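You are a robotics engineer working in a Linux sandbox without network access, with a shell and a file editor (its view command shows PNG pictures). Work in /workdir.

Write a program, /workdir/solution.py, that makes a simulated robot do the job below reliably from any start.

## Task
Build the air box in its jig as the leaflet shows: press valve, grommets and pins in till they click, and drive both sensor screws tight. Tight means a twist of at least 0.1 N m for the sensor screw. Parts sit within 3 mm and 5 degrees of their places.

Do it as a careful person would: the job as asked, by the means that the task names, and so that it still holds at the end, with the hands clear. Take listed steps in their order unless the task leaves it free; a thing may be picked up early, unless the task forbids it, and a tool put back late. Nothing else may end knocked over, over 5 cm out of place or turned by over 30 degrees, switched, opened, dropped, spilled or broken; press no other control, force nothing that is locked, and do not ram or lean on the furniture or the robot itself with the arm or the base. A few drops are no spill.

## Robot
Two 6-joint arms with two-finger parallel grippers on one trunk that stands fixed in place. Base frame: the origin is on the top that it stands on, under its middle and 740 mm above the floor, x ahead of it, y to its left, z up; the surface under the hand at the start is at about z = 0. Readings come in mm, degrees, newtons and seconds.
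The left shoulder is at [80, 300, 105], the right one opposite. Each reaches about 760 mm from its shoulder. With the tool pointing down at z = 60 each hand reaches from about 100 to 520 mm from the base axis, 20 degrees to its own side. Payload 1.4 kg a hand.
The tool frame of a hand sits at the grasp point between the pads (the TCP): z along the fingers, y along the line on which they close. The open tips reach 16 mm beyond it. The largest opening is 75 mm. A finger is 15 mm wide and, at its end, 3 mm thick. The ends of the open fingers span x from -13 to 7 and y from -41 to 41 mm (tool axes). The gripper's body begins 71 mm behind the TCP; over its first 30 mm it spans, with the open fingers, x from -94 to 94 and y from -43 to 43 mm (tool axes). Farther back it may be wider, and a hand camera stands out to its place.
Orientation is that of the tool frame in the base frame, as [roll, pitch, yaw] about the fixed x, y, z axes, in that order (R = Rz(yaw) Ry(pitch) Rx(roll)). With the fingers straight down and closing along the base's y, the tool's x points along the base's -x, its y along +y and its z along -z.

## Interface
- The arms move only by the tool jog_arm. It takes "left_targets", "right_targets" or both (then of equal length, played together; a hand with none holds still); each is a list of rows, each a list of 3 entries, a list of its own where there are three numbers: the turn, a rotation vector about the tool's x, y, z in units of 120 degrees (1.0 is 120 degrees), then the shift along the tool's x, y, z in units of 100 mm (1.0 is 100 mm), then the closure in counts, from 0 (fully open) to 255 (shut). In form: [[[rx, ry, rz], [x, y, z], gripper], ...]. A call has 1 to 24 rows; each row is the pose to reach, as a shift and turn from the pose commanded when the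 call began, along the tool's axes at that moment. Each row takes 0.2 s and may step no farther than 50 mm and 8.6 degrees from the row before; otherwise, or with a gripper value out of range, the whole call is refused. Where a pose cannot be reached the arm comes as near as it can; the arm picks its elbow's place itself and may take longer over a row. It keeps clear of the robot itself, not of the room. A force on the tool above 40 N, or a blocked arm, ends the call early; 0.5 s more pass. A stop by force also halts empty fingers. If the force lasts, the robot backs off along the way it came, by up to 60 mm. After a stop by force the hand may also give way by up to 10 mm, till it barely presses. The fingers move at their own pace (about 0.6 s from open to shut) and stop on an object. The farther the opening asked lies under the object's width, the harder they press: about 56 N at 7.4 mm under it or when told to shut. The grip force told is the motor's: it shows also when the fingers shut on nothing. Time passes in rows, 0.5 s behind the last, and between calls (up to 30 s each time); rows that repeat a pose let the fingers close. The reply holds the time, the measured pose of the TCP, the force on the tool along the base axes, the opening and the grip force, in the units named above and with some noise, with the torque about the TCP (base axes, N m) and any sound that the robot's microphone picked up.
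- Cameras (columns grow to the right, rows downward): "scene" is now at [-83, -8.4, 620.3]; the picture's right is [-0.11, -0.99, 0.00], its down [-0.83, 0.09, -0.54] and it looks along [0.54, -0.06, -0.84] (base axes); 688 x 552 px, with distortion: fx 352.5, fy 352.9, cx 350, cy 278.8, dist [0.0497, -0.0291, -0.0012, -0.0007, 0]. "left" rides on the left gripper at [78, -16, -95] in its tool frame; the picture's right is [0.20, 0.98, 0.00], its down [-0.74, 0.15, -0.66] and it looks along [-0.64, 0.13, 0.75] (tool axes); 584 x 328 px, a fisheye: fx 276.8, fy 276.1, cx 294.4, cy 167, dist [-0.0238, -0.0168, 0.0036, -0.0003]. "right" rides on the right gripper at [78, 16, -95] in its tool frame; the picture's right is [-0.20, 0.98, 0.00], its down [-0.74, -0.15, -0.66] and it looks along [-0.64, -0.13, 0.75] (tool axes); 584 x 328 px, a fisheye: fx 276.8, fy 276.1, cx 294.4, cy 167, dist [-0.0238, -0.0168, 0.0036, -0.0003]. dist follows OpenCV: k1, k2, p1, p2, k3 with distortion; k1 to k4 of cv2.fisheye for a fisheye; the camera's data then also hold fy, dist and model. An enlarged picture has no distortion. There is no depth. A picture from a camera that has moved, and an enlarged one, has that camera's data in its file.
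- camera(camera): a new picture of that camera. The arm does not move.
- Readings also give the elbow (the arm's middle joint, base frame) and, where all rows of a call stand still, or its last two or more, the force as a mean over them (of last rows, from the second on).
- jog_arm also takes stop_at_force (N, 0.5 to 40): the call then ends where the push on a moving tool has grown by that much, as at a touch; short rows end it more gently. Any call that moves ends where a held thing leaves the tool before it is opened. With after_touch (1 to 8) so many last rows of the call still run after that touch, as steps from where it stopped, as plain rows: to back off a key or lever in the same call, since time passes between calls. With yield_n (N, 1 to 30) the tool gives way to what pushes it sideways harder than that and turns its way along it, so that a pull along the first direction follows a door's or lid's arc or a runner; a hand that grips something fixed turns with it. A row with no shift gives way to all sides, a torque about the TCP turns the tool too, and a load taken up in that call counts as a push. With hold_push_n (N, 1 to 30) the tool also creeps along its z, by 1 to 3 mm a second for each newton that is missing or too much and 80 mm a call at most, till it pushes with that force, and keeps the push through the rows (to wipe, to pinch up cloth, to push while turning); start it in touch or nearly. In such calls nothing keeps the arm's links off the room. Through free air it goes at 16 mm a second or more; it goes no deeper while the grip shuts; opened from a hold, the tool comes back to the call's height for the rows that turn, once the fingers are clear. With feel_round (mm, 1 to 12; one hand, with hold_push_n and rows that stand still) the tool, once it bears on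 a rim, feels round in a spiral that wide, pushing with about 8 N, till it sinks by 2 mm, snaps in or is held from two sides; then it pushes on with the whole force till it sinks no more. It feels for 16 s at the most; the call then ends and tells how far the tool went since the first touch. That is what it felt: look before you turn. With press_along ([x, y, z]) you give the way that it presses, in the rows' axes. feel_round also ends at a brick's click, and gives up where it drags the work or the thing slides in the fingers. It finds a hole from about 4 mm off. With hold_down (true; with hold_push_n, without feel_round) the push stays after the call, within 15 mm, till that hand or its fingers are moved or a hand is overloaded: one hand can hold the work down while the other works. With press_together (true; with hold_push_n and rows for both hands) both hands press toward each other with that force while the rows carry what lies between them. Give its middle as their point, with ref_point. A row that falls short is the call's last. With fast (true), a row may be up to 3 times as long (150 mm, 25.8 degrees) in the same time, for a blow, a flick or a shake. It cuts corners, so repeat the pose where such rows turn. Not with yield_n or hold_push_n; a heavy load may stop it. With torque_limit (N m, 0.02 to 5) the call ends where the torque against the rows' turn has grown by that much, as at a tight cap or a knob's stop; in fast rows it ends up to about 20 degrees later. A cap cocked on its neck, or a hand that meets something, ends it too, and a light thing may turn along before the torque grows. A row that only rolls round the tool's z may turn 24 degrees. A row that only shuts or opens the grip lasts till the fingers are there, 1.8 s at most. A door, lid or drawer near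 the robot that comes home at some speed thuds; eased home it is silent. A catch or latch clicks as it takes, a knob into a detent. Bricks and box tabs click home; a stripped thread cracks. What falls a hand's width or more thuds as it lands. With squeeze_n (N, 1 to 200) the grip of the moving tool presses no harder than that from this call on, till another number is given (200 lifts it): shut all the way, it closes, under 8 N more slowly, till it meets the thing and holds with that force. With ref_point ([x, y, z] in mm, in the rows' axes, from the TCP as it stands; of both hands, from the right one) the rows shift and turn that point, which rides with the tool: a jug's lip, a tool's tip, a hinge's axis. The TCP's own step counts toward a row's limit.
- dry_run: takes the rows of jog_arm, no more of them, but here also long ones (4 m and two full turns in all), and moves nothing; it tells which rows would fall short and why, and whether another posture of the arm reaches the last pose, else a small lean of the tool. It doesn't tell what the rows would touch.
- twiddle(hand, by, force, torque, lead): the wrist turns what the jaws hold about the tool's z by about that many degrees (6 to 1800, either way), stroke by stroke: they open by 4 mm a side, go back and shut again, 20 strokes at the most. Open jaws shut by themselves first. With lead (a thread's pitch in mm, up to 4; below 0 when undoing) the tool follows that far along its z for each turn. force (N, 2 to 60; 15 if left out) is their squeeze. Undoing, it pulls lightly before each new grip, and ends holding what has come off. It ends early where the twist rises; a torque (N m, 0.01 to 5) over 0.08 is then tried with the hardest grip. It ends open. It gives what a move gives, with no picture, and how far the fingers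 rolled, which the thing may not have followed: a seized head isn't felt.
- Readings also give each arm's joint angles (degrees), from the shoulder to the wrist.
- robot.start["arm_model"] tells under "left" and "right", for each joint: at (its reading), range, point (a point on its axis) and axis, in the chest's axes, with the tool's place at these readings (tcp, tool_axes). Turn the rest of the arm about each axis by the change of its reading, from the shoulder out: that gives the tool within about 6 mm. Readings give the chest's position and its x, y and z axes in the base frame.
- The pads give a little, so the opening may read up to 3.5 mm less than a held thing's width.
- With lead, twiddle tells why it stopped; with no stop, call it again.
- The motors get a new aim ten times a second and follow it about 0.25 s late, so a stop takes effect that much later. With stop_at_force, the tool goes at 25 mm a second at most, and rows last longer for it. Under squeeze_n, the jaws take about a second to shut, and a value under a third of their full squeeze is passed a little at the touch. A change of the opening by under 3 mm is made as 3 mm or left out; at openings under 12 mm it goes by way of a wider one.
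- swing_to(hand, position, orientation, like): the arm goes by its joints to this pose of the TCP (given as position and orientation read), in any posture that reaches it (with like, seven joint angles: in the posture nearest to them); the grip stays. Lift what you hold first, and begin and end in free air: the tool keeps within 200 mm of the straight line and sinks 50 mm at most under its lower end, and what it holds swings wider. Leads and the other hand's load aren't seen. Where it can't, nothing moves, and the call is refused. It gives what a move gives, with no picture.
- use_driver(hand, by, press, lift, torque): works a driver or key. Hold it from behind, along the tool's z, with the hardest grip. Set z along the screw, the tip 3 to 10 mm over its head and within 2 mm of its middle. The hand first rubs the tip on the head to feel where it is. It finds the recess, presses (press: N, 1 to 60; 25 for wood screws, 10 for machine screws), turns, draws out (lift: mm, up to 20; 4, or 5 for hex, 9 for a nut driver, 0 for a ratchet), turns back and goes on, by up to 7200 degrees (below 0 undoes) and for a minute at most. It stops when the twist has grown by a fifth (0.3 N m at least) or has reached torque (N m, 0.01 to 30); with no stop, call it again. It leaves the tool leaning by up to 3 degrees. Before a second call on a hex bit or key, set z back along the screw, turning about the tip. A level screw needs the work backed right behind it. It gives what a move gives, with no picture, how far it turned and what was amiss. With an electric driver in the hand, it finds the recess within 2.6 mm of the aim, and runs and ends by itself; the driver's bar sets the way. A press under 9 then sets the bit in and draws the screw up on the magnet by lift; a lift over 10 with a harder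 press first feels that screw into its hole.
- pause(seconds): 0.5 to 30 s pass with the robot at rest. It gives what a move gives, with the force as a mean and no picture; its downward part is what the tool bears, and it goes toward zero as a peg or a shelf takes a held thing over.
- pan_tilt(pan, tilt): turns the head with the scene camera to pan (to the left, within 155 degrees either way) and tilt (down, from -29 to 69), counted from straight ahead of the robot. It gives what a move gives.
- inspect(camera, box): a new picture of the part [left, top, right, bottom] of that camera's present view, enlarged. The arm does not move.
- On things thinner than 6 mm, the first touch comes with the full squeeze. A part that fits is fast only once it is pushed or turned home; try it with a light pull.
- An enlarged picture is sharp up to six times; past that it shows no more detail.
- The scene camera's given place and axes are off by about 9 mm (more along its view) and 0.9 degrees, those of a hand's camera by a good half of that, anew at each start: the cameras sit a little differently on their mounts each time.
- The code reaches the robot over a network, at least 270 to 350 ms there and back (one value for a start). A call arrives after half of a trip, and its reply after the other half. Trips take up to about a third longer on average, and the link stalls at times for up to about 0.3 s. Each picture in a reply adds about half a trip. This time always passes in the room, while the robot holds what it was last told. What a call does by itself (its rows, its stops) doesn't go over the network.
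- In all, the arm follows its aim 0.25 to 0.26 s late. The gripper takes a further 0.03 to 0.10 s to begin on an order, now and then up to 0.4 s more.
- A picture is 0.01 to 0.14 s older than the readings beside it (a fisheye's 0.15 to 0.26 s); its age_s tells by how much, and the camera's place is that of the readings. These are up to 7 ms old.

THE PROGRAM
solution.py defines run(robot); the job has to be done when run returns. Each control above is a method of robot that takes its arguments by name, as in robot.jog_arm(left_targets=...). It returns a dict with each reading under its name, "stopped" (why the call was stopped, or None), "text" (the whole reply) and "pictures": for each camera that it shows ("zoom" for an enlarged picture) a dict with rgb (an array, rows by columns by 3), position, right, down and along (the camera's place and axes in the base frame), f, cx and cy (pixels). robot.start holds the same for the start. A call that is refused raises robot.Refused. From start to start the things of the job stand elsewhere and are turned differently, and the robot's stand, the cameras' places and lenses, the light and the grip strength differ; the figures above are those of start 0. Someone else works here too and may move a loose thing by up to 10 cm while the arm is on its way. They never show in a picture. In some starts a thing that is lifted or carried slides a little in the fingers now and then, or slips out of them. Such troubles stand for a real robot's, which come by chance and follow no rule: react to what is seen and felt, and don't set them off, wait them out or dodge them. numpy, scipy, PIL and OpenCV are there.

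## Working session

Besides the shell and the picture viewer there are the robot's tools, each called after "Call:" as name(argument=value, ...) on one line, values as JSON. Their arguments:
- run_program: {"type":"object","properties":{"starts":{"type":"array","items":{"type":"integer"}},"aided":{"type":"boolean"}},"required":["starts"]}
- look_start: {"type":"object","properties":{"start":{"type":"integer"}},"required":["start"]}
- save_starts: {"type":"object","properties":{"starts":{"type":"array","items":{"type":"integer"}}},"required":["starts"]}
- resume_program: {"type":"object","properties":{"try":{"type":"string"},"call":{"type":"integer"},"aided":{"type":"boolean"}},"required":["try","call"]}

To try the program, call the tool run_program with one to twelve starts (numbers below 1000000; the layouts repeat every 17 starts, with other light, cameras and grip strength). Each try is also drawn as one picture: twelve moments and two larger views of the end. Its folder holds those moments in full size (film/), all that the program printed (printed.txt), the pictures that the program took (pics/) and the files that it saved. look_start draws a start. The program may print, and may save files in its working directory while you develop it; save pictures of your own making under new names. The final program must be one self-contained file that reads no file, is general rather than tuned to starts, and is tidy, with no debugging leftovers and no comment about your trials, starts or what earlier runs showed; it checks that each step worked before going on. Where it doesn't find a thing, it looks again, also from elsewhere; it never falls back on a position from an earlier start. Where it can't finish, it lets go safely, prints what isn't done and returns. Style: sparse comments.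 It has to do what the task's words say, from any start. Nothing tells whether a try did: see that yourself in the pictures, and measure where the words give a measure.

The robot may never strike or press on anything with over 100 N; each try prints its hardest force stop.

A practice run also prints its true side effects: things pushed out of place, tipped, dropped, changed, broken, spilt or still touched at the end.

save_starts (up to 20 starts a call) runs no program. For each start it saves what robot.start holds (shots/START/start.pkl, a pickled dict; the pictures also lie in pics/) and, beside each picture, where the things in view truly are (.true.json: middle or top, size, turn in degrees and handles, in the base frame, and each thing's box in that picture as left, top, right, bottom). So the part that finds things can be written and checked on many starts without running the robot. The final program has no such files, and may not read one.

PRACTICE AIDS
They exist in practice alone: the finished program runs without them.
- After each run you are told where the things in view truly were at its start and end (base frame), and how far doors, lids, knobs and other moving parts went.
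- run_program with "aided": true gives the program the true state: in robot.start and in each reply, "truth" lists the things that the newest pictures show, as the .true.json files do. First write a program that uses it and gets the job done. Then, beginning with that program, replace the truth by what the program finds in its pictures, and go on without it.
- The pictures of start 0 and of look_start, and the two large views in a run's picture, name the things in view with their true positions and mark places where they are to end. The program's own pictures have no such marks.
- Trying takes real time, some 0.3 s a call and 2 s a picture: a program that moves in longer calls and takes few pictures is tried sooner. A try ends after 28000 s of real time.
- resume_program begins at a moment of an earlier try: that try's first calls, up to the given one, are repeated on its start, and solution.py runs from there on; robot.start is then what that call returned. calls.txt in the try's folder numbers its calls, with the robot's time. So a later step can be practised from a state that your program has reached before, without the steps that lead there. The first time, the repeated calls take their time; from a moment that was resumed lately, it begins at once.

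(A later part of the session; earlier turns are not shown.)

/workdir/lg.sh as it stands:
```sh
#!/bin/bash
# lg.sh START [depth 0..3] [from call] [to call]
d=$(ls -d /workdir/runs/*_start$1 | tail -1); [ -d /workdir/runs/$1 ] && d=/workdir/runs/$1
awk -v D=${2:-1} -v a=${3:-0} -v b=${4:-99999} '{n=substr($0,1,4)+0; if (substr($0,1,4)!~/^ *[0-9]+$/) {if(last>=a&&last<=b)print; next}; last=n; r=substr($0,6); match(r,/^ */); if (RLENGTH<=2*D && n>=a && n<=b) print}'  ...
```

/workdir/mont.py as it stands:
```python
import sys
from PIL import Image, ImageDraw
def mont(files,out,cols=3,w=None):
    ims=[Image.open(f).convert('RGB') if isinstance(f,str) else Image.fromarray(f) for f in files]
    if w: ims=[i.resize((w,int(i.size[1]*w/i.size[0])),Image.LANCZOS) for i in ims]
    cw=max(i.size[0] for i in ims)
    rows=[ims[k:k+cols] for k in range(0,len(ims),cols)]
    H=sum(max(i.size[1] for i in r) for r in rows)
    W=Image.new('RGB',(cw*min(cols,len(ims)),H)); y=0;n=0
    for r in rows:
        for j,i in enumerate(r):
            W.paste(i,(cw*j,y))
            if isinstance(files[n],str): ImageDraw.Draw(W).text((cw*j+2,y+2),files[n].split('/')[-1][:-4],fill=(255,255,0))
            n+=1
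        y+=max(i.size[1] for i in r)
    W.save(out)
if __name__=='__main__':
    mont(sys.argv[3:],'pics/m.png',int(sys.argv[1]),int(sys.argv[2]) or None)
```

Call:
run_program(starts=[119,120,121,122,123,126,128,129], aided=true)

```text
start 119: the program ran to its end; ended at 1261 s after 752 calls; force stops 0; side effects: none; picture: runs/033_start119/film.png
truly, at the start (base frame, mm): compact housing middle [482.0, 195.0, 35.0], turned -90.0 degrees; panel filter middle [528.0, -109.0, 29.0], turned -89.0 degrees; compact cover middle [487.0, -422.0, 39.0], turned -98.0 degrees; plug-in sensor middle [190.0, -193.0, 24.0], turned -86.0 degrees; drain valve middle [319.0, -26.0, 21.0], turned -154.0 degrees; mount grommet middle [475.0, -13.0, 11.0], turned 75.0 degrees; mount grommet middle [89.0, 7.0, 11.0], turned -38.0 degrees; mount grommet middle [109.0, 159.0, 11.0], turned 82.0 degrees; locking pin middle [279.0, 29.0, 20.0], turned 41.0 degrees; locking pin middle [230.0, 165.0, 8.0], turned 93.0 degrees; locking pin middle [329.0, 382.0, 8.0], turned 110.0 degrees; locking pin middle [370.0, 110.0, 8.0], turned 27.0 degrees; sensor screw middle [460.0, -265.0, 4.0], turned 12.0 degrees; stubby screwdriver middle [296.0, -455.0, 66.0], turned -87.0 degrees; notebook middle [700.0, 400.0, 7.0], turned -81.0 degrees; leaflet middle [742.0, -65.0, 133.0], turned -93.0 degrees
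truly, at the end (base frame, mm): compact housing middle [337.0, -99.0, 47.0], turned -90.0 degrees; panel filter middle [528.0, -109.0, 29.0], turned -89.0 degrees; compact cover middle [487.0, -422.0, 39.0], turned -98.0 degrees; plug-in sensor middle [190.0, -193.0, 24.0], turned -86.0 degrees; drain valve middle [320.0, -59.0, 26.0], turned -108.0 degrees; mount grommet middle [475.0, -13.0, 11.0], turned 75.0 degrees; mount grommet middle [374.0, -223.0, 67.0], turned -143.0 degrees; mount grommet middle [335.0, 25.0, 67.0], turned 19.0 degrees; locking pin middle [162.0, -538.0, 8.0], turned -1.0 degrees; locking pin middle [230.0, 165.0, 8.0], turned 93.0 degrees; locking pin middle [329.0, 382.0, 8.0], turned 110.0 degrees; locking pin middle [370.0, 110.0, 8.0], turned 27.0 degrees; sensor screw middle [460.0, -265.0, 4.0], turned 12.0 degrees; sensor screw middle [173.0, -413.0, 4.0], turned -73.0 degrees
Setback: the jig is not in view
Setback: no way to move the screw
Setback: no clear way
Setback: the grommet does not go in
Setback: no room for the hand at the grommet
Setback: no room for the hand at the grommet
Setback: no room for the hand at the grommet

start 120: the program ran to its end; ended at 1882 s after 1022 calls; force stops 0; side effects: none; picture: runs/033_start120/film.png
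truly, at the start (base frame, mm): compact housing middle [482.0, 195.0, 35.0], turned -90.0 degrees; panel filter middle [514.0, -132.0, 29.0], turned 68.0 degrees; compact cover middle [454.0, -428.0, 39.0], turned 79.0 degrees; plug-in sensor middle [330.0, -126.0, 36.0], turned -165.0 degrees; drain valve middle [276.0, 373.0, 9.0], turned 174.0 degrees; mount grommet middle [359.0, 419.0, 11.0], turned 132.0 degrees; mount grommet middle [210.0, -49.0, 11.0], turned 166.0 degrees; mount grommet middle [160.0, 245.0, 11.0], turned 89.0 degrees; locking pin middle [216.0, 281.0, 8.0], turned -131.0 degrees; locking pin middle [181.0, 125.0, 8.0], turned -150.0 degrees; locking pin middle [391.0, 365.0, 8.0], turned -14.0 degrees; locking pin middle [266.0, -12.0, 20.0], turned 132.0 degrees; sensor screw middle [301.0, -262.0, 4.0], turned -98.0 degrees; sensor screw middle [208.0, -161.0, 4.0], turned 46.0 degrees; stubby screwdriver middle [296.0, -455.0, 66.0], turned -87.0 degrees; notebook middle [700.0, 400.0, 7.0], turned -81.0 degrees
truly, at the end (base frame, mm): 
Setback: the grommet is not where it was
Setback: the grommet does not go in
Setback: the pin does not go in
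Setback: no room for the hand at the pin
Setback: the pin does not go in

start 121: the program ran to its end; ended at 524 s after 303 calls; force stops 0; side effects: none; picture: runs/033_start121/film.png
truly, at the start (base frame, mm): compact housing middle [482.0, 95.0, 35.0], turned -90.0 degrees; panel filter middle [515.0, -200.0, 29.0], turned 173.0 degrees; compact cover middle [495.0, -563.0, 39.0], turned 176.0 degrees; plug-in sensor middle [255.0, -156.0, 36.0], turned 83.0 degrees; drain valve middle [351.0, -34.0, 9.0], turned -47.0 degrees; mount grommet middle [85.0, 87.0, 11.0], turned -66.0 degrees; mount grommet middle [85.0, -2.0, 11.0], turned 173.0 degrees; mount grommet middle [118.0, -54.0, 11.0], turned -170.0 degrees; locking pin middle [164.0, -137.0, 8.0], turned -137.0 degrees; locking pin middle [228.0, 25.0, 8.0], turned 67.0 degrees; locking pin middle [222.0, -58.0, 8.0], turned 67.0 degrees; locking pin middle [326.0, -192.0, 20.0], turned 152.0 degrees; sensor screw middle [380.0, -196.0, 16.0], turned -28.0 degrees; sensor screw middle [189.0, -327.0, 4.0], turned -174.0 degrees; stubby screwdriver middle [296.0, -555.0, 66.0], turned -87.0 degrees; notebook middle [700.0, 300.0, 7.0], turned -81.0 degrees
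truly, at the end (base frame, mm): compact housing middle [335.0, -199.0, 54.0], turned -90.0 degrees; panel filter middle [515.0, -200.0, 29.0], turned 173.0 degrees; compact cover middle [495.0, -563.0, 39.0], turned 176.0 degrees; plug-in sensor middle [168.0, -527.0, 24.0], turned 90.0 degrees; drain valve middle [351.0, -34.0, 9.0], turned -47.0 degrees; mount grommet middle [85.0, 87.0, 11.0], turned -66.0 degrees; mount grommet middle [85.0, -2.0, 11.0], turned 173.0 degrees; mount grommet middle [118.0, -54.0, 11.0], turned -170.0 degrees; locking pin middle [164.0, -137.0, 8.0], turned -137.0 degrees; locking pin middle [228.0, 25.0, 8.0], turned 67.0 degrees; locking pin middle [222.0, -58.0, 8.0], turned 67.0 degrees; locking pin middle [166.0, -68.0, 8.0], turned 180.0 degrees; sensor screw middle [152.0, -627.0, 4.0], turned 3.0 degrees; sensor screw middle [189.0, -327.0, 4.0], turned -174.0 degrees
Setback: the housing is not where it was
Setback: no housing is to be seen
Setback: no housing is to be seen

start 122: the program ran to its end; ended at 1055 s after 541 calls; force stops 0; side effects: none; picture: runs/033_start122/film.png
truly, at the start (base frame, mm): compact housing middle [458.0, 609.0, 35.0], turned 89.0 degrees; panel filter middle [517.0, 338.0, 29.0], turned -2.0 degrees; compact cover middle [454.0, -1.0, 39.0], turned -94.0 degrees; plug-in sensor middle [179.0, 213.0, 24.0], turned 157.0 degrees; drain valve middle [381.0, 277.0, 21.0], turned -65.0 degrees; mount grommet middle [252.0, 752.0, 11.0], turned 124.0 degrees; mount grommet middle [189.0, 635.0, 11.0], turned 139.0 degrees; mount grommet middle [120.0, 442.0, 11.0], turned 22.0 degrees; locking pin middle [183.0, 724.0, 8.0], turned -14.0 degrees; locking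 pin middle [193.0, 687.0, 8.0], turned 35.0 degrees; locking pin middle [213.0, 334.0, 8.0], turned -169.0 degrees; locking pin middle [295.0, 321.0, 20.0], turned -145.0 degrees; sensor screw middle [168.0, 50.0, 4.0], turned -116.0 degrees; sensor screw middle [204.0, 162.0, 4.0], turned 132.0 degrees; stubby screwdriver middle [296.0, -55.0, 66.0], turned -87.0 degrees; leaflet middle [737.0, 324.0, 133.0], turned -93.0 degrees
truly, at the end (base frame, mm): compact housing middle [335.0, 301.0, 54.0], turned -90.0 degrees; panel filter middle [517.0, 338.0, 29.0], turned -2.0 degrees; compact cover middle [454.0, -1.0, 39.0], turned -94.0 degrees; plug-in sensor middle [179.0, 213.0, 24.0], turned 157.0 degrees; drain valve middle [168.0, 535.0, 9.0], turned -5.0 degrees; mount grommet middle [252.0, 752.0, 11.0], turned 124.0 degrees; mount grommet middle [189.0, 635.0, 11.0], turned 139.0 degrees; mount grommet middle [120.0, 442.0, 11.0], turned 22.0 degrees; locking pin middle [183.0, 724.0, 8.0], turned -14.0 degrees; locking pin middle [193.0, 687.0, 8.0], turned 35.0 degrees; locking pin middle [205.0, 498.0, 8.0], turned 45.0 degrees; locking pin middle [207.0, 69.0, 8.0], turned 135.0 degrees; sensor screw middle [168.0, 50.0, 4.0], turned -116.0 degrees; sensor screw middle [204.0, 162.0, 4.0], turned 132.0 degrees
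Setback: the housing is not where it was
Setback: no room for the hand at the housing
Setback: the housing is not where it was

start 123: the program ran to its end; ended at 2257 s after 1156 calls; force stops 0; side effects: none; picture: runs/033_start123/film.png
truly, at the start (base frame, mm): compact housing middle [482.0, -5.0, 35.0], turned -90.0 degrees; panel filter middle [521.0, -332.0, 29.0], turned 114.0 degrees; compact cover middle [526.0, -672.0, 39.0], turned 87.0 degrees; plug-in sensor middle [189.0, -457.0, 24.0], turned 150.0 degrees; drain valve middle [361.0, -138.0, 9.0], turned 144.0 degrees; mount grommet middle [323.0, -297.0, 23.0], turned 156.0 degrees; mount grommet middle [374.0, -37.0, 13.0], turned -148.0 degrees; mount grommet middle [105.0, -1.0, 11.0], turned 124.0 degrees; locking pin middle [369.0, -89.0, 8.0], turned -47.0 degrees; locking pin middle [224.0, -86.0, 8.0], turned 56.0 degrees; locking pin middle [212.0, -145.0, 8.0], turned -23.0 degrees; locking pin middle [268.0, 132.0, 8.0], turned -146.0 degrees; sensor screw middle [323.0, -415.0, 16.0], turned -72.0 degrees; sensor screw middle [200.0, -395.0, 4.0], turned 164.0 degrees; notebook middle [700.0, 200.0, 7.0], turned -81.0 degrees; leaflet middle [739.0, -237.0, 133.0], turned -92.0 degrees
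truly, at the end (base frame, mm): compact housing middle [337.0, -300.0, 47.0], turned -89.0 degrees; compact cover middle [334.0, -300.0, 115.0], turned -89.0 degrees; plug-in sensor middle [189.0, -457.0, 24.0], turned 150.0 degrees; mount grommet middle [333.0, -176.0, 67.0], turned -144.0 degrees; mount grommet middle [299.0, -425.0, 67.0], turned -116.0 degrees; mount grommet middle [375.0, -424.0, 67.0], turned -10.0 degrees; locking pin middle [369.0, -89.0, 8.0], turned -47.0 degrees; locking pin middle [224.0, -86.0, 8.0], turned 56.0 degrees; locking pin middle [254.0, -241.0, 87.0], turned 126.0 degrees; locking pin middle [203.0, 11.0, 8.0], turned 135.0 degrees; sensor screw middle [186.0, -101.0, 4.0], turned -48.0 degrees; sensor screw middle [200.0, -395.0, 4.0], turned 164.0 degrees
Setback: the screw is not where it was
Setback: the cover is not where it was
Setback: the pin does not go in
Setback: the pin does not go in
Setback: the pin does not go in

start 126: the program ran to its end; ended at 2036 s after 1028 calls; force stops 0; side effects: none; picture: runs/033_start126/film.png
truly, at the start (base frame, mm): compact housing middle [452.0, 248.0, 35.0], turned 94.0 degrees; panel filter middle [518.0, -160.0, 29.0], turned -89.0 degrees; compact cover middle [505.0, -455.0, 39.0], turned -91.0 degrees; plug-in sensor middle [133.0, -25.0, 11.0], turned 81.0 degrees; drain valve middle [577.0, 119.0, 9.0], turned -88.0 degrees; mount grommet middle [150.0, 75.0, 11.0], turned 132.0 degrees; mount grommet middle [156.0, 219.0, 11.0], turned 159.0 degrees; mount grommet middle [185.0, -10.0, 11.0], turned -174.0 degrees; locking pin middle [298.0, -42.0, 20.0], turned -52.0 degrees; locking pin middle [225.0, 132.0, 8.0], turned -90.0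 degrees; locking pin middle [319.0, -114.0, 20.0], turned 167.0 degrees; locking pin middle [517.0, 19.0, 8.0], turned 87.0 degrees; sensor screw middle [304.0, -151.0, 16.0], turned -30.0 degrees; sensor screw middle [174.0, -195.0, 4.0], turned -154.0 degrees; stubby screwdriver middle [296.0, -455.0, 66.0], turned -87.0 degrees; notebook middle [700.0, 400.0, 7.0], turned -81.0 degrees
truly, at the end (base frame, mm): compact housing middle [314.0, -101.0, 57.0], turned -87.0 degrees; panel filter middle [317.0, -102.0, 75.0], turned -87.0 degrees; compact cover middle [323.0, -102.0, 124.0], turned -87.0 degrees; plug-in sensor middle [251.0, -594.0, 24.0], turned 45.0 degrees; mount grommet middle [310.0, 23.0, 77.0], turned 90.0 degrees; mount grommet middle [285.0, -227.0, 83.0], turned 162.0 degrees; mount grommet middle [360.0, -223.0, 70.0], turned 144.0 degrees; locking pin middle [238.0, -45.0, 111.0], turned -155.0 degrees; locking pin middle [483.0, -28.0, 8.0], turned -108.0 degrees; locking pin middle [395.0, -37.0, 82.0], turned -72.0 degrees; sensor screw middle [118.0, -534.0, 4.0], turned -87.0 degrees; sensor screw middle [174.0, -195.0, 4.0], turned -154.0 degrees
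Setback: the pin is not where it was
Setback: the pin is not where it was
Setback: neither hand can get there

start 128: the program ran to its end; ended at 683 s after 343 calls; force stops 0; side effects: ab grommet is still touched; picture: runs/033_start128/film.png
truly, at the start (base frame, mm): compact housing middle [432.0, 145.0, 35.0], turned -90.0 degrees; panel filter middle [486.0, -272.0, 29.0], turned 104.0 degrees; compact cover middle [437.0, -510.0, 39.0], turned 168.0 degrees; plug-in sensor middle [265.0, -173.0, 36.0], turned 124.0 degrees; drain valve middle [237.0, -41.0, 21.0], turned -110.0 degrees; mount grommet middle [329.0, 334.0, 11.0], turned 8.0 degrees; mount grommet middle [476.0, -117.0, 11.0], turned 174.0 degrees; mount grommet middle [70.0, 133.0, 11.0], turned -34.0 degrees; locking pin middle [304.0, -73.0, 20.0], turned 176.0 degrees; locking pin middle [143.0, 1.0, 8.0], turned 9.0 degrees; locking pin middle [470.0, -19.0, 8.0], turned -175.0 degrees; locking pin middle [342.0, -22.0, 20.0], turned -17.0 degrees; sensor screw middle [272.0, -109.0, 16.0], turned 44.0 degrees; sensor screw middle [180.0, -234.0, 4.0], turned -110.0 degrees; stubby screwdriver middle [246.0, -505.0, 66.0], turned -87.0 degrees; notebook middle [650.0, 350.0, 7.0], turned -81.0 degrees
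truly, at the end (base frame, mm): compact housing middle [286.0, -149.0, 47.0], turned -90.0 degrees; panel filter middle [486.0, -272.0, 29.0], turned 104.0 degrees; compact cover middle [437.0, -510.0, 39.0], turned 168.0 degrees; plug-in sensor middle [353.0, -360.0, 24.0], turned 180.0 degrees; drain valve middle [270.0, -109.0, 26.0], turned -169.0 degrees; mount grommet middle [329.0, 334.0, 11.0], turned 8.0 degrees; mount grommet middle [476.0, -117.0, 11.0], turned 174.0 degrees; mount grommet middle [-228.0, -506.0, 156.0], turned -178.0 degrees; locking pin middle [-73.0, -583.0, 8.0], turned -180.0 degrees; locking pin middle [143.0, 1.0, 8.0], turned 9.0 degrees; locking pin middle [470.0, -19.0, 8.0], turned -175.0 degrees; locking pin middle [131.0, -540.0, 8.0], turned -91.0 degrees; sensor screw middle [145.0, -629.0, 4.0], turned 1.0 degrees; sensor screw middle [151.0, 45.0, 4.0], turned 129.0 degrees
Setback: no clear way
Setback: no clear way
Setback: no clear way

start 129: the program ran to its end; ended at 1734 s after 875 calls; force stops 0; side effects: none; picture: runs/033_start129/film.png
truly, at the start (base frame, mm): compact housing middle [464.0, 220.0, 35.0], turned -92.0 degrees; panel filter middle [527.0, -58.0, 29.0], turned -180.0 degrees; compact cover middle [506.0, -460.0, 39.0], turned -165.0 degrees; plug-in sensor middle [299.0, -159.0, 36.0], turned 6.0 degrees; drain valve middle [288.0, -91.0, 21.0], turned 94.0 degrees; mount grommet middle [321.0, 409.0, 11.0], turned 59.0 degrees; mount grommet middle [379.0, -2.0, 23.0], turned -74.0 degrees; mount grommet middle [226.0, 58.0, 11.0], turned 172.0 degrees; locking pin middle [223.0, 344.0, 8.0], turned -147.0 degrees; locking pin middle [222.0, 220.0, 8.0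], turned -18.0 degrees; locking pin middle [200.0, 257.0, 8.0], turned 96.0 degrees; locking pin middle [274.0, 334.0, 8.0], turned -16.0 degrees; sensor screw middle [111.0, -7.0, 4.0], turned 100.0 degrees; sensor screw middle [431.0, -288.0, 4.0], turned 133.0 degrees; stubby screwdriver middle [296.0, -455.0, 66.0], turned -87.0 degrees; notebook middle [700.0, 400.0, 7.0], turned -81.0 degrees
truly, at the end (base frame, mm): compact housing middle [337.0, -100.0, 47.0], turned -91.0 degrees; panel filter middle [336.0, -99.0, 66.0], turned -90.0 degrees; compact cover middle [335.0, -101.0, 115.0], turned -91.0 degrees; plug-in sensor middle [164.0, -507.0, 24.0], turned 180.0 degrees; mount grommet middle [336.0, 24.0, 67.0], turned 29.0 degrees; mount grommet middle [296.0, -224.0, 67.0], turned -156.0 degrees; mount grommet middle [372.0, -224.0, 67.0], turned -174.0 degrees; locking pin middle [416.0, -41.0, 87.0], turned 89.0 degrees; locking pin middle [222.0, 220.0, 8.0], turned -18.0 degrees; locking pin middle [256.0, -39.0, 87.0], turned 155.0 degrees; locking pin middle [244.0, 456.0, 8.0], turned 90.0 degrees; sensor screw middle [111.0, -7.0, 4.0], turned 100.0 degrees; sensor screw middle [431.0, -288.0, 4.0], turned 133.0 degrees
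Setback: the grommet is not where it was
Setback: the grommet is not where it was
```

```bash
cd /workdir; sort -k2 -n /tmp/mon.txt | tail -2; awk 'NR%10==0' /tmp/mon.txt | head -12; for s in 119 120 121 122 123 126 128 129; do echo "== $s"; grep -E "STEP|!!|   at |GAVE|CRASH" runs/033_start$s/log.txt | cut -c1-130; done
```

```text
08:33:44 2080 17 2.58
08:25:44 2136 17 7.37
08:30:44 2001 17 2.87
08:40:44 1622 13 0.67
08:50:44 1201 9 0.11
09:00:44 1183 9 0.36
09:10:45 958 7 0.09
09:20:45 714 5 0.01
09:30:45 646 5 0.00
09:40:45 543 3 0.01
09:50:45 289 1 0.00
== 119
   0 STEP 0 find the parts robot 0s real 0s cpu 1s mem 110
  13 !! Setback: the jig is not in view
  13    at persist take_stock survey find_plates
 119 STEP 1 fit the housing robot 180s real 305s cpu 73s mem 355
 249 !! Setback: no way to move the screw
 249    at persist fit make_room fetch
 390 STEP 2 fit the valve robot 579s real 747s cpu 170s mem 355
 421 STEP 3 fit the grommet robot 639s real 817s cpu 178s mem 355
 421 !! Setback: no clear way
 421    at persist fit fetch pick travel
 565 !! Setback: the grommet does not go in
 565    at persist fit insert
 643 STEP 4 fit the grommet robot 1037s real 1289s cpu 223s mem 355
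 698 STEP 5 fit the grommet robot 1143s real 1426s cpu 236s mem 355
 707 !! Setback: no room for the hand at the grommet
 707    at persist fit fetch pick tool_for
 727 !! Setback: no room for the hand at the grommet
 727    at persist fit fetch pick tool_for
 747 !! Setback: no room for the hand at the grommet
 747    at persist fit fetch pick tool_for
 747 GAVE UP fit the grommet
== 120
  33 STEP 0 find the parts robot 21s real 40s cpu 1s mem 174
  99 STEP 1 fit the housing robot 149s real 262s cpu 52s mem 308
 216 STEP 2 fit the valve robot 397s real 464s cpu 82s mem 308
 265 STEP 3 fit the grommet robot 485s real 547s cpu 91s mem 308
 269 !! Setback: the grommet is not where it was
 269    at persist fit fetch pick see_part
 323 STEP 4 fit the grommet robot 584s real 642s cpu 102s mem 349
 528 !! Setback: the grommet does not go in
 528    at persist fit insert
 604 STEP 5 fit the grommet robot 1084s real 1251s cpu 145s mem 349
 644 STEP 6 fit the filter robot 1158s real 1338s cpu 151s mem 349
 684 STEP 7 fit the cover robot 1232s real 1417s cpu 155s mem 349
 722 STEP 8 fit the pin robot 1311s real 1525s cpu 160s mem 349
 855 !! Setback: the pin does not go in
 855    at persist fit insert
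 861 !! Setback: no room for the hand at the pin
 861    at persist recover put_away set_down tool_for
1006 !! Setback: the pin does not go in
1006    at persist fit insert
1006 GAVE UP fit the pin
== 121
  33 STEP 0 find the parts robot 21s real 44s cpu 1s mem 174
  93 STEP 1 fit the housing robot 145s real 241s cpu 44s mem 296
 234 !! Setback: the housing is not where it was
 234    at persist fit secure gauge
 270 !! Setback: no housing is to be seen
 270    at persist fit candidates
 302 !! Setback: no housing is to be seen
 302    at persist fit candidates
 302 GAVE UP fit the housing
== 122
   0 STEP 0 find the parts robot 0s real 0s cpu 0s mem 110
  63 STEP 1 fit the housing robot 124s real 197s cpu 40s mem 295
 128 !! Setback: the housing is not where it was
 128    at persist fit fetch pick
 346 !! Setback: no room for the hand at the housing
 346    at persist fit insert hover tool_for
 537 !! Setback: the housing is not where it was
 537    at persist fit secure gauge
 537 GAVE UP fit the housing
== 123
   0 STEP 0 find the parts robot 0s real 0s cpu 0s mem 110
  78 !! Setback: the screw is not where it was
  78    at persist take_stock see_part
 142 STEP 1 fit the housing robot 222s real 324s cpu 61s mem 301
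 231 STEP 2 fit the valve robot 404s real 475s cpu 82s mem 309
 262 STEP 3 fit the grommet robot 461s real 527s cpu 88s mem 309
 297 STEP 4 fit the grommet robot 530s real 589s cpu 94s mem 309
 359 STEP 5 fit the grommet robot 649s real 701s cpu 100s mem 309
 390 STEP 6 fit the filter robot 712s real 769s cpu 105s mem 309
 418 STEP 7 fit the cover robot 770s real 828s cpu 111s mem 309
 422 !! Setback: the cover is not where it was
 422    at persist fit fetch pick see_part
 492 STEP 8 fit the pin robot 930s real 1007s cpu 126s mem 309
 522 STEP 9 fit the pin robot 1001s real 1120s cpu 134s mem 309
 700 !! Setback: the pin does not go in
 700    at persist fit insert
 927 !! Setback: the pin does not go in
 927    at persist fit insert
1139 !! Setback: the pin does not go in
1139    at persist fit insert
1139 GAVE UP fit the pin
== 126
   0 STEP 0 find the parts robot 0s real 0s cpu 1s mem 110
  65 STEP 1 fit the housing robot 124s real 214s cpu 48s mem 290
 218 STEP 2 fit the valve robot 458s real 491s cpu 85s mem 327
 244 STEP 3 fit the grommet robot 508s real 540s cpu 93s mem 327
 270 STEP 4 fit the grommet robot 558s real 586s cpu 99s mem 327
 316 STEP 5 fit the grommet robot 650s real 665s cpu 105s mem 327
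 359 STEP 6 fit the filter robot 730s real 749s cpu 111s mem 327
 387 STEP 7 fit the cover robot 786s real 803s cpu 115s mem 327
 429 STEP 8 fit the pin robot 866s real 885s cpu 119s mem 327
 465 STEP 9 fit the pin robot 943s real 1018s cpu 128s mem 327
 651 !! Setback: the pin is not where it was
 651    at persist fit secure gauge
 946 !! Setback: the pin is not where it was
 946    at persist fit secure gauge
1023 !! Setback: neither hand can get there
1023    at persist fit secure watch best_hand
1023 GAVE UP fit the pin
== 128
  33 STEP 0 find the parts robot 21s real 43s cpu 1s mem 174
  87 STEP 1 fit the housing robot 127s real 229s cpu 41s mem 296
 281 STEP 2 fit the valve robot 553s real 587s cpu 99s mem 301
 319 STEP 3 fit the grommet robot 630s real 660s cpu 105s mem 301
 329 !! Setback: no clear way
 329    at persist fit insert travel
 331 !! Setback: no clear way
 331    at persist recover put_away set_down travel
 333 !! Setback: no clear way
 333    at persist recover put_away set_down travel
 333 GAVE UP fit the grommet
== 129
  33 STEP 0 find the parts robot 22s real 46s cpu 1s mem 174
  92 STEP 1 fit the housing robot 154s real 243s cpu 50s mem 290
 210 STEP 2 fit the valve robot 424s real 457s cpu 83s mem 332
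 241 STEP 3 fit the grommet robot 483s real 510s cpu 89s mem 332
 269 STEP 4 fit the grommet robot 538s real 565s cpu 95s mem 332
 278 !! Setback: the grommet is not where it was
 278    at persist fit fetch pick see_part
 467 STEP 5 fit the grommet robot 906s real 992s cpu 141s mem 332
 502 !! Setback: the grommet is not where it was
 502    at persist fit fetch pick
 654 STEP 6 fit the filter robot 1267s real 1455s cpu 179s mem 338
 694 STEP 7 fit the cover robot 1347s real 1542s cpu 184s mem 338
 733 STEP 8 fit the pin robot 1427s real 1659s cpu 191s mem 338
 774 STEP 9 fit the pin robot 1515s real 1855s cpu 203s mem 338
 855 STEP 10 fit the pin robot 1689s real 2241s cpu 219s mem 338
 875 CRASH job.py", line 145, in fetch
```

```bash
cd /workdir && ./lg.sh 129 3 733 900 | grep -v "settle\|locate" | cut -c1-170; tail -25 runs/033_start129/calls.txt | cut -c1-150; ls -l --time-style=full-iso runs/033_start129/st | tail -8 | cut -c30-
```

```text
 733     gauge cover [1.4 0.8 -0.3 -0.2 0.0 -0.1] sup 0.76 TRUE-est [-0.2 0.1 0.5] tilt 0/0 dyaw 0
 733 STEP 8 fit the pin robot 1427s real 1659s cpu 191s mem 338
 733       plan pin [223.7 344.6 8.0] 0.5s 10.58 l50
 733       plan pin [201.0 257.6 8.0] 0.5s 4.55 r50
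 733       plan pin [222.3 220.1 8.0] 2.6s 22.78 r85 r45
 733       plan pin [274.2 334.3 8.1] 2.6s 18.67 l60
 733   pick right pin k 45 at [201.0 257.6 8.0] tilt 89
 736     see pin  [-0.6 -1.4 0.2 -0.3 -0.0 -0.0] sup 0.80 TRUE-est [-0.4 0.9 -0.2] tilt 90/89
 736     way_in lean 39 aside 0.00 spare 12.00
 741     shut 14.70
 743     grip [0.1 0.1 -0.1 -0.2 0.2 -0.2] sup 0.90 w 14.70 TRUE-est [2.6 -0.4 -1.0] tilt 89/88
 743   insert pin tilt 0
 747     grip [0.7 -0.1 -0.5 0.1 0.5 0.2] sup 0.78 w 14.70 TRUE-est [-1.8 -1.6 -2.0] tilt 2/1
 750     grip [-0.3 -0.1 -0.1 0.1 -2.4 0.1] sup 0.85 w 14.70 TRUE-est [-0.7 0.6 -1.6] tilt 2/3
 756     grip [-0.2 -0.1 0.2 0.2 1.8 0.2] sup 0.71 w 14.70 TRUE-est [-1.0 -0.1 -1.6] tilt 1/1
 760     grip [0.0 0.1 0.0 -0.2 0.2 -0.2] sup 0.72 w 14.70 TRUE-est [-0.3 1.1 -2.0] tilt 2/3
 765     enter 5.77 [-1.5 -2.7 5.8 -1.0 -1.0 0.3] heard: snap
 767     TEXT ['heard: snap'] 
 768     press 30 True [-2.1 -3.2 1.4 -0.4 -0.6 0.4] heard: snap
 774     gauge pin [-0.1 0.0 -0.5 0.1 -0.2 0.0] sup 0.70 TRUE-est [-1.4 -0.5 0.7] tilt 1/0
 774 STEP 9 fit the pin robot 1515s real 1855s cpu 203s mem 338
 774       plan pin [223.7 344.6 8.0] 0.5s 10.66 l50
 774       plan pin [222.3 220.1 8.0] 2.5s 26.33 r85 l65
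 774       plan pin [274.2 334.3 8.1] 2.6s 19.52 l60
 778   pick left pin k 25 at [223.7 344.6 8.0] tilt 89
 782     see pin  [-1.4 -0.2 -0.0 -0.3 0.5 0.2] sup 0.93 TRUE-est [0.7 -0.4 -0.0] tilt 90/90
 782     way_in lean 40 aside 0.00 spare 12.00
 788     shut 15.00
 790     grip [-0.1 0.3 0.3 -0.4 3.4 0.2] sup 0.92 w 15.00 TRUE-est [0.8 -0.2 -0.2] tilt 89/92
 790   insert pin tilt 0
 794     grip [0.1 -0.1 -0.7 0.2 -5.3 -0.0] sup 0.79 w 15.00 TRUE-est [-1.5 0.1 0.4] tilt 3/5
 801     grip [-0.2 -0.1 0.3 -0.1 1.0 0.2] sup 0.84 w 15.00 TRUE-est [-0.9 1.1 -0.5] tilt 2/1
 806     grip [-0.0 -0.0 -0.0 0.1 0.1 -0.1] sup 0.85 w 15.00 TRUE-est [-0.9 1.1 -0.5] tilt 2/1
 808     enter 9.47 [-1.1 -1.6 9.5 -1.2 -0.4 -0.2] heard: snap
 810     grip [-0.1 -0.0 0.3 -0.1 -0.9 0.0] sup 0.84 w 15.00 TRUE-est [0.6 0.6 0.1] tilt 1/1
 817     grip [0.1 -0.0 -0.2 -0.0 2.0 0.2] sup 0.87 w 15.00 TRUE-est [-0.9 -1.2 -0.9] tilt 2/2
 823     grip [-0.2 0.0 0.2 -0.0 -0.0 -0.0] sup 0.86 w 15.00 TRUE-est [-0.4 -0.6 -0.5] tilt 2/2
 829     grip [0.1 -0.0 -0.1 0.1 -1.0 -0.1] sup 0.87 w 15.00 TRUE-est [-0.8 -1.2 -0.3] tilt 2/1
 835     enter 16.23 [-0.2 -0.8 16.2 0.8 0.3 1.1] heard: snap
 837     grip [0.1 0.1 -0.1 -0.1 -1.1 0.1] sup 0.83 w 15.00 TRUE-est [-0.3 -0.5 0.4] tilt 2/1
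 844     grip [-0.1 0.0 0.0 0.0 -0.3 -0.0] sup 0.85 w 15.00 TRUE-est [-0.9 -0.9 -0.2] tilt 2/1
 846     enter 5.79 [-1.8 -0.2 5.8 -0.3 0.3 0.1] heard: snap
 849     TEXT ['heard: snap'] 
 850     press 30 True [-1.6 0.1 -0.8 0.4 0.9 -0.1] heard: snap
 855     gauge pin [-0.0 0.0 0.8 0.1 0.1 0.0] sup 0.97 TRUE-est [-0.8 -0.9 -0.2] tilt 2/0
 855 STEP 10 fit the pin robot 1689s real 2241s cpu 219s mem 338
 855       plan pin [222.3 220.1 8.0] 2.7s 25.87 r85 l65
 855       plan pin [274.2 334.3 8.1] 2.6s 16.21 l90 l45
 855   pick left pin k 72 at [274.2 334.3 8.1] tilt 90
 859     see pin  [-1.0 0.3 -0.0 0.1 0.2 -1.5] sup 0.86 TRUE-est [0.8 -0.5 -0.0] tilt 90/90
 859     way_in lean 0 aside 0.00 spare 12.00
 862     shut 28.20
 864     grip [0.1 0.1 -0.5 0.0 3.0 -0.2] sup 0.75 w 28.20 TRUE-est [-0.4 -0.3 0.3] tilt 90/90
 864   set_down [242.5 456.0 8.0] tilt 90
 867     grip [-0.2 0.1 0.3 -0.1 -3.0 -0.0] sup 0.77 w 28.20 TRUE-est [-1.0 -0.1 0.2] tilt 90/90
 872     see pin  [-0.2 1.4 0.1 0.0 -0.0 0.4] sup 0.88 TRUE-est [0.2 -1.4 -0.1] tilt 90/90
 872       plan pin [243.8 457.4 8.1] 0.4s 4.35 l45
 872   pick left pin k 44 at [243.8 457.4 8.1] tilt 90
 875     see pin operands could not be broadcast together with shapes (0,) (2,)  [3.3 -0.4 0.2 -0.0 0.1 -0.4] sup 0.68 TRUE-est [-3.2 -1.0 -0.3] tilt 90/90
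 875   pick -> operands could not be broadcast together with shapes (0,) (2,)  w 28.00
 875 CRASH job.py", line 145, in fetch
    taken = hand.pick(part, k)
  File "/workdir/dev/h.py", line 39, in g
    try: r=f(self,*a,**k)
           ~^^^^^^^^^^^^^
  File "/workdir/src/h_hands.py", line 319, in pick
    if not self.see_part(part):
           ~~~~~~~~~~~~~^^^^^^
  File "/workdir/dev/h.py", line 39, in g
    try: r=f(self,*a,**k)
           ~^^^^^^^^^^^^^
  File "/workdir/src/h_hands.py", line 251, in see_part
    rival, match = self.bench.match(view, part.kind, view.project(apply(before, part.shape.middle)),
                   ~~~~~~~~~~~~~~~~^^^^^^^^^^^^^^^^^^^^^^^^^^^^^^^^^^^^^^^^^^^^^^^^^^^^^^^^^^^^^^^^^
                                    self.bench.ground(*self.bench.loose(*SMALL)), [t for t in others if t is not part])
                                    ^^^^^^^^^^^^^^^^^^^^^^^^^^^^^^^^^^^^^^^^^^^^^^^^^^^^^^^^^^^^^^^^^^^^^^^^^^^^^^^^^^^
  File "/workdir/src/g_find.py", line 283, in match
    for place in self.lying_at(view, pixel, rest, thing.shape, ground):
                 ~~~~~~~~~~~~~^^^^^^^^^^^^^^^^^^^^^^^^^^^^^^^^^^^^^^^^
  File "/workdir/src/g_find.py", line 268, in lying_at
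    places[:, 2] = ground.height(places)
                   ~~~~~~~~~~~~~^^^^^^^^
  File "/workdir/src/f_plan.py", line 170, in height
    x, y = np.moveaxis(np.clip(np.round(points[..., :2]).astype(int) - CORNER, 0, CELLS - 1), -1, 0)
                               ~~~~~~~~~~~~~~~~~~~~~~~~~~~~~~~~~~~~~~^~~~~~~~
ValueError: operands could not be broadcast together with shapes (0,) (2,) 

851 1682.7 s jog_arm
852 1685.0 s jog_arm
853 1685.6 s dry_run
854 1689.0 s jog_arm
855 1689.4 s inspect
856 1696.2 s dry_run
857 1701.9 s jog_arm
858 1703.6 s jog_arm
859 1704.1 s inspect
860 1706.6 s jog_arm
861 1708.5 s jog_arm
862 1709.8 s jog_arm
863 1712.1 s jog_arm
864 1712.5 s inspect
865 1713.5 s dry_run
866 1717.0 s jog_arm
867 1717.5 s inspect
868 1720.2 s jog_arm
869 1722.2 s jog_arm
870 1723.8 s jog_arm
871 1726.1 s jog_arm
872 1726.5 s inspect
873 1727.9 s dry_run
874 1733.6 s jog_arm
875 1734.1 s inspect
3 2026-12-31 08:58:58.553760075 +0000 0837.pkl
1 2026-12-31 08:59:35.321359392 +0000 0844.pkl
0 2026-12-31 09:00:29.185898453 +0000 0855.pkl
7 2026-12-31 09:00:45.692103129 +0000 0859.pkl
0 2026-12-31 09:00:53.673533313 +0000 0864.pkl
8 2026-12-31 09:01:00.168731426 +0000 0867.pkl
7 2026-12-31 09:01:08.931500224 +0000 0872.pkl
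7 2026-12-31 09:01:15.220116879 +0000 0875.pkl
```

```bash
cd /workdir && ./lg.sh 120 2 722 860 | cut -c1-150; ./lg.sh 123 2 492 700 | cut -c1-150
```

```text
 722     gauge cover [-0.9 -0.4 0.2 -0.0 0.0 0.0] sup 0.76 TRUE-est [-1.1 -0.1 0.4] tilt 0/0 dyaw -0
 722 STEP 8 fit the pin robot 1311s real 1525s cpu 160s mem 349
 726   pick left pin k 44 at [391.4 365.8 8.0] tilt 90
 730     see pin  [-1.8 -0.6 0.2 0.0 -0.0 1.5] sup 0.82 TRUE-est [1.4 -0.2 -0.2] tilt 90/90
 730     way_in lean 45 aside 0.00 spare 12.00
 734     shut 14.30
 736     grip [-0.1 -0.1 -0.5 0.2 -3.4 0.1] sup 0.87 w 14.30 TRUE-est [1.3 0.1 -0.7] tilt 90/93
 736   insert pin tilt 0
 740     grip [0.3 0.1 0.6 -0.1 6.3 -0.1] sup 0.75 w 14.30 TRUE-est [-0.3 0.6 -2.2] tilt 3/6
 743     grip [0.0 0.1 -0.0 -0.1 0.2 -0.1] sup 0.78 w 14.30 TRUE-est [-1.0 0.5 -1.5] tilt 3/1
 749     grip [-0.1 -0.0 0.0 0.1 -1.0 0.1] sup 0.79 w 14.30 TRUE-est [-0.8 0.2 -2.5] tilt 3/1
 750     enter 15.27 [0.0 -0.7 15.3 1.7 0.7 -1.6] 
 752     grip [0.1 0.0 -0.1 -0.1 0.6 -0.1] sup 0.77 w 14.30 TRUE-est [-1.4 -0.0 -2.1] tilt 2/1
 758     grip [0.3 -0.0 -0.2 -0.0 0.0 -0.0] sup 0.84 w 14.30 TRUE-est [-1.7 0.0 -2.0] tilt 3/2
 762     grip [-0.3 0.0 0.2 0.0 -0.0 0.0] sup 0.79 w 14.30 TRUE-est [-1.0 -0.5 -2.0] tilt 2/2
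 763     enter 14.84 [0.0 0.1 14.8 -0.5 -0.4 1.0] 
 765     grip [0.1 0.0 -0.0 -0.1 0.2 -0.1] sup 0.79 w 14.30 TRUE-est [-0.6 1.1 -3.2] tilt 3/1
 768     grip [0.0 -0.0 0.0 0.0 0.0 0.0] sup 0.79 w 14.30 TRUE-est [-1.0 -0.3 -2.3] tilt 3/1
 769     enter 15.36 [0.3 -0.4 15.4 -0.2 -0.2 0.5] 
 771     grip [0.2 0.0 -0.3 -0.1 0.0 -0.1] sup 0.80 w 14.30 TRUE-est [-1.3 0.3 -2.9] tilt 3/0
 777     grip [-0.2 0.0 0.2 -0.0 0.0 0.0] sup 0.79 w 14.30 TRUE-est [-1.3 0.4 -2.9] tilt 3/0
 778     enter 15.74 [-0.1 -0.9 15.7 1.1 -0.1 -0.0] 
 780     grip [0.3 -0.0 -0.3 -0.1 0.1 -0.1] sup 0.79 w 14.30 TRUE-est [-0.9 0.3 -3.6] tilt 3/0
 785     grip [0.0 -0.0 0.0 0.0 0.0 0.0] sup 0.80 w 14.30 TRUE-est [-1.4 -0.1 -3.4] tilt 3/1
 786     enter 15.59 [-0.1 -0.6 15.6 1.4 -0.6 -0.4] 
 788     grip [0.6 0.0 -0.5 -0.1 0.1 -0.1] sup 0.88 w 14.30 TRUE-est [-1.1 0.3 -4.4] tilt 3/1
 794     grip [-0.1 0.0 -0.1 0.1 -1.4 0.1] sup 0.88 w 14.30 TRUE-est [-1.9 0.2 -3.4] tilt 4/2
 800     grip [-0.2 -0.0 0.3 -0.1 1.3 -0.0] sup 0.78 w 14.30 TRUE-est [-0.9 0.4 -3.7] tilt 3/0
 801     enter 14.71 [1.3 -0.2 14.7 1.0 -0.4 -0.9] 
 803     grip [0.3 0.0 -0.2 -0.1 -0.0 -0.1] sup 0.89 w 14.30 TRUE-est [-1.2 -0.0 -4.5] tilt 3/1
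 807     grip [-0.0 -0.0 0.0 -0.0 -0.0 -0.0] sup 0.92 w 14.30 TRUE-est [-1.0 -0.1 -4.2] tilt 3/1
 808     enter 16.21 [0.2 -0.1 16.2 0.1 -0.5 -0.4] 
 810     grip [0.2 -0.0 -0.3 -0.1 0.1 -0.1] sup 0.85 w 14.30 TRUE-est [-1.2 0.6 -4.7] tilt 3/1
 814     grip [-0.1 -0.0 -0.0 0.0 -0.1 0.0] sup 0.80 w 14.30 TRUE-est [-2.3 -0.8 -3.4] tilt 3/2
 818     grip [-0.3 0.0 0.2 -0.0 -0.0 -0.0] sup 0.80 w 14.30 TRUE-est [-1.2 0.3 -4.6] tilt 3/3
 821     grip [0.0 0.0 -0.0 -0.0 -0.0 -0.0] sup 0.81 w 14.30 TRUE-est [-1.4 -0.3 -3.4] tilt 3/2
 822     enter 15.23 [0.8 -0.0 15.2 -1.1 -1.0 1.3] 
 824     grip [0.8 0.0 0.2 -0.0 2.9 -0.1] sup 0.83 w 14.30 TRUE-est [-1.0 0.3 -4.3] tilt 3/3
 828     grip [-0.5 0.0 -0.4 -0.1 -2.9 -0.0] sup 0.80 w 14.30 TRUE-est [-1.5 0.4 -3.5] tilt 4/1
 834     grip [0.5 -0.0 0.4 0.1 2.8 0.0] sup 0.88 w 14.30 TRUE-est [-2.2 -0.1 -3.7] tilt 3/3
 840     grip [-0.6 0.0 -0.4 -0.1 -2.9 -0.0] sup 0.80 w 14.30 TRUE-est [-0.9 0.0 -4.6] tilt 4/1
 846     enter 15.69 [1.1 -1.3 15.7 2.4 -0.4 -1.5] 
 848     grip [0.8 0.0 0.1 -0.0 3.0 -0.1] sup 0.86 w 14.30 TRUE-est [-2.2 -0.2 -5.4] tilt 4/3
 853     grip [-0.5 0.0 -0.4 -0.1 -3.0 -0.0] sup 0.80 w 14.30 TRUE-est [0.1 -0.2 -4.5] tilt 6/3
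 854     enter 15.13 [2.1 0.2 15.1 -0.4 1.7 0.5] 
 855 !! Setback: the pin does not go in
 855    at persist fit insert
 855   recover
 857     grip [-0.0 0.0 -0.0 -0.1 0.1 -0.1] sup 0.84 w 14.30 TRUE-est [-2.5 -1.2 -3.5] tilt 4/1
 857   set_down [180.0 73.5 8.0] tilt 90
 492     gauge cover [-0.2 0.3 -0.3 -0.1 -0.1 0.0] sup 0.84 TRUE-est [-1.0 0.5 0.8] tilt 0/0 dyaw -0
 492 STEP 8 fit the pin robot 930s real 1007s cpu 126s mem 309
 492   pick right pin k 24 at [212.6 -145.4 8.0] tilt 90
 496     see pin  [-0.4 0.2 -0.1 -0.0 -0.0 -0.6] sup 0.87 TRUE-est [-0.2 0.1 0.0] tilt 90/90
 496     way_in lean 35 aside 0.00 spare 12.00
 501     shut 14.40
 503     grip [0.3 -0.1 -0.2 0.1 -2.1 -0.2] sup 0.92 w 14.40 TRUE-est [-0.5 0.3 0.8] tilt 90/87
 503   insert pin tilt 0
 508     grip [-0.5 0.1 0.1 -0.1 -0.5 0.2] sup 0.90 w 14.40 TRUE-est [-0.6 0.7 -0.5] tilt 3/1
 511     grip [-0.0 0.0 0.0 -0.1 -0.1 0.1] sup 0.86 w 14.40 TRUE-est [-1.4 0.8 -1.1] tilt 3/1
 513     enter 5.41 [1.1 -0.6 5.4 -0.2 -0.8 0.1] heard: snap
 516     TEXT ['heard: snap'] 
 517     press 30 True [1.0 0.6 -0.1 0.1 -0.5 -0.4] heard: snap
 522     gauge pin [0.4 0.3 1.3 -0.7 0.6 0.0] sup 0.90 TRUE-est [0.3 0.8 -1.1] tilt 1/1
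 522 STEP 9 fit the pin robot 1001s real 1120s cpu 134s mem 309
 526   calibrate left
 541   pick left pin k 24 at [268.5 132.8 8.0] tilt 89
 545     see pin  [-1.0 -0.4 0.0 -0.1 0.1 -0.1] sup 0.89 TRUE-est [0.6 -0.5 0.0] tilt 90/90
 545     way_in lean 35 aside 0.00 spare 12.00
 550     shut 14.40
 552     grip [0.0 0.2 -0.5 -0.1 -1.2 0.2] sup 0.93 w 14.40 TRUE-est [0.2 0.3 -0.3] tilt 90/88
 552   insert pin tilt 0
 556     grip [-0.1 0.2 0.3 -0.1 1.7 -0.1] sup 0.81 w 14.40 TRUE-est [-2.5 0.1 2.2] tilt 0/1
 563     grip [-0.0 -0.1 -0.3 -0.0 -1.7 0.1] sup 0.89 w 14.40 TRUE-est [2.1 2.7 0.4] tilt 2/3
 570     grip [0.1 0.1 -0.0 0.1 0.8 -0.1] sup 0.80 w 14.40 TRUE-est [-1.5 0.9 0.4] tilt 1/1
 577     grip [-0.1 -0.1 0.4 -0.2 0.7 0.2] sup 0.79 w 14.40 TRUE-est [-0.0 3.0 0.6] tilt 0/1
 582     enter 9.26 [-0.0 -1.5 9.3 -0.9 -0.5 0.0] 
 584     grip [-0.1 0.2 -0.1 -0.0 -0.4 -0.0] sup 0.82 w 14.40 TRUE-est [-0.4 1.0 -0.1] tilt 1/1
 591     grip [0.2 -0.2 0.9 0.1 5.5 -0.1] sup 0.75 w 14.40 TRUE-est [-0.9 1.3 0.3] tilt 1/5
 598     grip [-0.3 0.1 -0.8 -0.0 -6.1 0.1] sup 0.88 w 14.40 TRUE-est [0.9 0.3 1.1] tilt 7/7
 605     grip [-0.1 0.0 0.0 -0.0 -0.3 -0.0] sup 0.87 w 14.40 TRUE-est [-2.2 2.0 -1.5] tilt 0/1
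 608     enter 15.88 [-0.3 -0.1 15.9 -0.2 -0.1 -0.3] 
 610     grip [0.1 -0.0 0.1 0.1 1.9 -0.1] sup 0.83 w 14.40 TRUE-est [1.0 3.8 0.6] tilt 0/2
 613     grip [-0.0 0.0 0.1 -0.0 -0.4 0.0] sup 0.84 w 14.40 TRUE-est [-0.1 2.3 0.7] tilt 2/1
 616     grip [-0.0 0.0 -0.0 0.0 -0.0 -0.1] sup 0.85 w 14.40 TRUE-est [-0.5 2.4 0.4] tilt 2/1
 617     enter 18.74 [0.0 -0.2 18.7 -0.7 -0.4 -0.3] 
 619     grip [0.0 0.0 -0.0 0.1 0.1 -0.1] sup 0.84 w 14.40 TRUE-est [-0.2 3.4 -0.7] tilt 2/1
 626     grip [-0.0 0.1 -0.1 0.0 0.0 -0.1] sup 0.79 w 14.40 TRUE-est [-0.2 4.0 0.4] tilt 3/2
 632     grip [-0.0 -0.1 0.0 -0.0 0.1 0.1] sup 0.82 w 14.40 TRUE-est [-0.7 3.6 0.1] tilt 3/1
 633     enter 15.37 [-0.6 -0.1 15.4 -0.2 -1.0 -0.6] 
 635     grip [0.0 0.0 -0.0 0.0 -0.1 -0.1] sup 0.83 w 14.40 TRUE-est [-0.8 3.8 -0.2] tilt 2/0
 638     grip [0.0 -0.0 0.0 0.0 0.0 0.0] sup 0.80 w 14.40 TRUE-est [0.1 3.8 -0.2] tilt 2/0
 639     enter 14.20 [0.2 -0.4 14.2 0.1 -0.1 0.2] 
 641     grip [-0.1 0.0 0.0 -0.0 -0.5 -0.0] sup 0.86 w 14.40 TRUE-est [-0.4 3.2 0.4] tilt 1/0
 644     grip [-0.2 0.0 -0.2 -0.1 -2.0 0.2] sup 0.93 w 14.40 TRUE-est [-0.4 3.3 -0.6] tilt 1/2
 645     enter 17.95 [0.1 0.9 17.9 -2.4 -0.1 0.7] 
 647     grip [0.0 -0.0 -0.1 -0.1 -0.1 0.2] sup 0.82 w 14.40 TRUE-est [-1.9 3.2 -0.4] tilt 1/2
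 654     grip [0.0 0.0 0.0 0.2 0.5 -0.3] sup 0.88 w 14.40 TRUE-est [1.1 5.0 0.1] tilt 1/0
 658     grip [0.0 -0.0 0.0 -0.0 0.1 0.1] sup 0.80 w 14.40 TRUE-est [-0.7 4.2 0.1] tilt 0/0
 660     enter 9.61 [1.3 -1.1 9.6 -1.0 -0.4 -0.0] 
 662     grip [0.1 0.0 -0.1 -0.0 0.2 0.1] sup 0.85 w 14.40 TRUE-est [-0.6 1.7 -0.3] tilt 0/0
 665     grip [0.0 -0.0 0.1 0.0 0.3 -0.0] sup 0.84 w 14.40 TRUE-est [-0.0 1.6 0.9] tilt 0/0
 666     enter 15.00 [-0.1 -0.2 15.0 0.2 0.5 0.3] 
 668     grip [-0.1 0.0 0.0 -0.0 -0.4 -0.0] sup 0.85 w 14.40 TRUE-est [-0.2 2.1 -1.8] tilt 1/0
 670     grip [0.1 -0.0 -0.1 -0.0 0.4 0.1] sup 0.81 w 14.40 TRUE-est [-0.5 1.1 1.0] tilt 0/0
 677     grip [0.0 0.0 0.1 -0.0 -0.0 0.1] sup 0.78 w 14.40 TRUE-est [2.1 3.1 0.5] tilt 1/1
 683     grip [-0.1 0.0 0.1 0.0 -0.3 -0.1] sup 0.85 w 14.40 TRUE-est [0.3 2.2 0.9] tilt 2/2
 690     enter 22.44 [1.2 -2.1 22.4 -0.9 0.1 1.2] 
 692     grip [0.1 -0.0 0.1 0.1 0.7 -0.1] sup 0.76 w 14.40 TRUE-est [-1.2 3.2 -0.2] tilt 0/1
 698     grip [-0.1 0.0 -0.2 0.0 -0.4 -0.0] sup 0.78 w 14.40 TRUE-est [-0.3 2.5 0.8] tilt 1/1
 699     enter 15.73 [0.7 0.3 15.7 -0.9 0.6 0.8] 
 700 !! Setback: the pin does not go in
 700    at persist fit insert
 700   recover
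```

```bash
cd /workdir && cat ov.sh; ls runs/033_start120/ov | awk -F_ '$1>=740 && $1<=790' | tr '\n' ' '; COLS=2 W=584 ./ov.sh 120:749 120:762 123:616 123:644
```

```text
#!/bin/bash
# ov.sh START:CALL ... -> montage of overlays (raw picture if there is none)
cd /workdir; f=()
for a in "$@"; do r=${a%%:*}; n=${a##*:}; d=$(ls -d runs/*_start$r 2>/dev/null| tail -1); [ -d runs/$r ] && d=runs/$r
 g=$(ls $d/ov/$(printf %04d $n)_* 2>/dev/null | head -1); [ -z "$g" ] && g=$(cd dev; python -c "import h; print(h.picfile('$(basename $d)',$n))"); f+=($g); done
python mont.py ${COLS:-3} ${W:-500} "${f[@]}"
0740_l_look.jpg 0743_l_look.jpg 0749_l_look.jpg 0752_l_look.jpg 0758_l_look.jpg 0762_l_look.jpg 0765_l_look.jpg 0768_l_look.jpg 0771_l_look.jpg 0777_l_look.jpg 0780_l_look.jpg 0785_l_look.jpg 0788_l_look.jpg 
```

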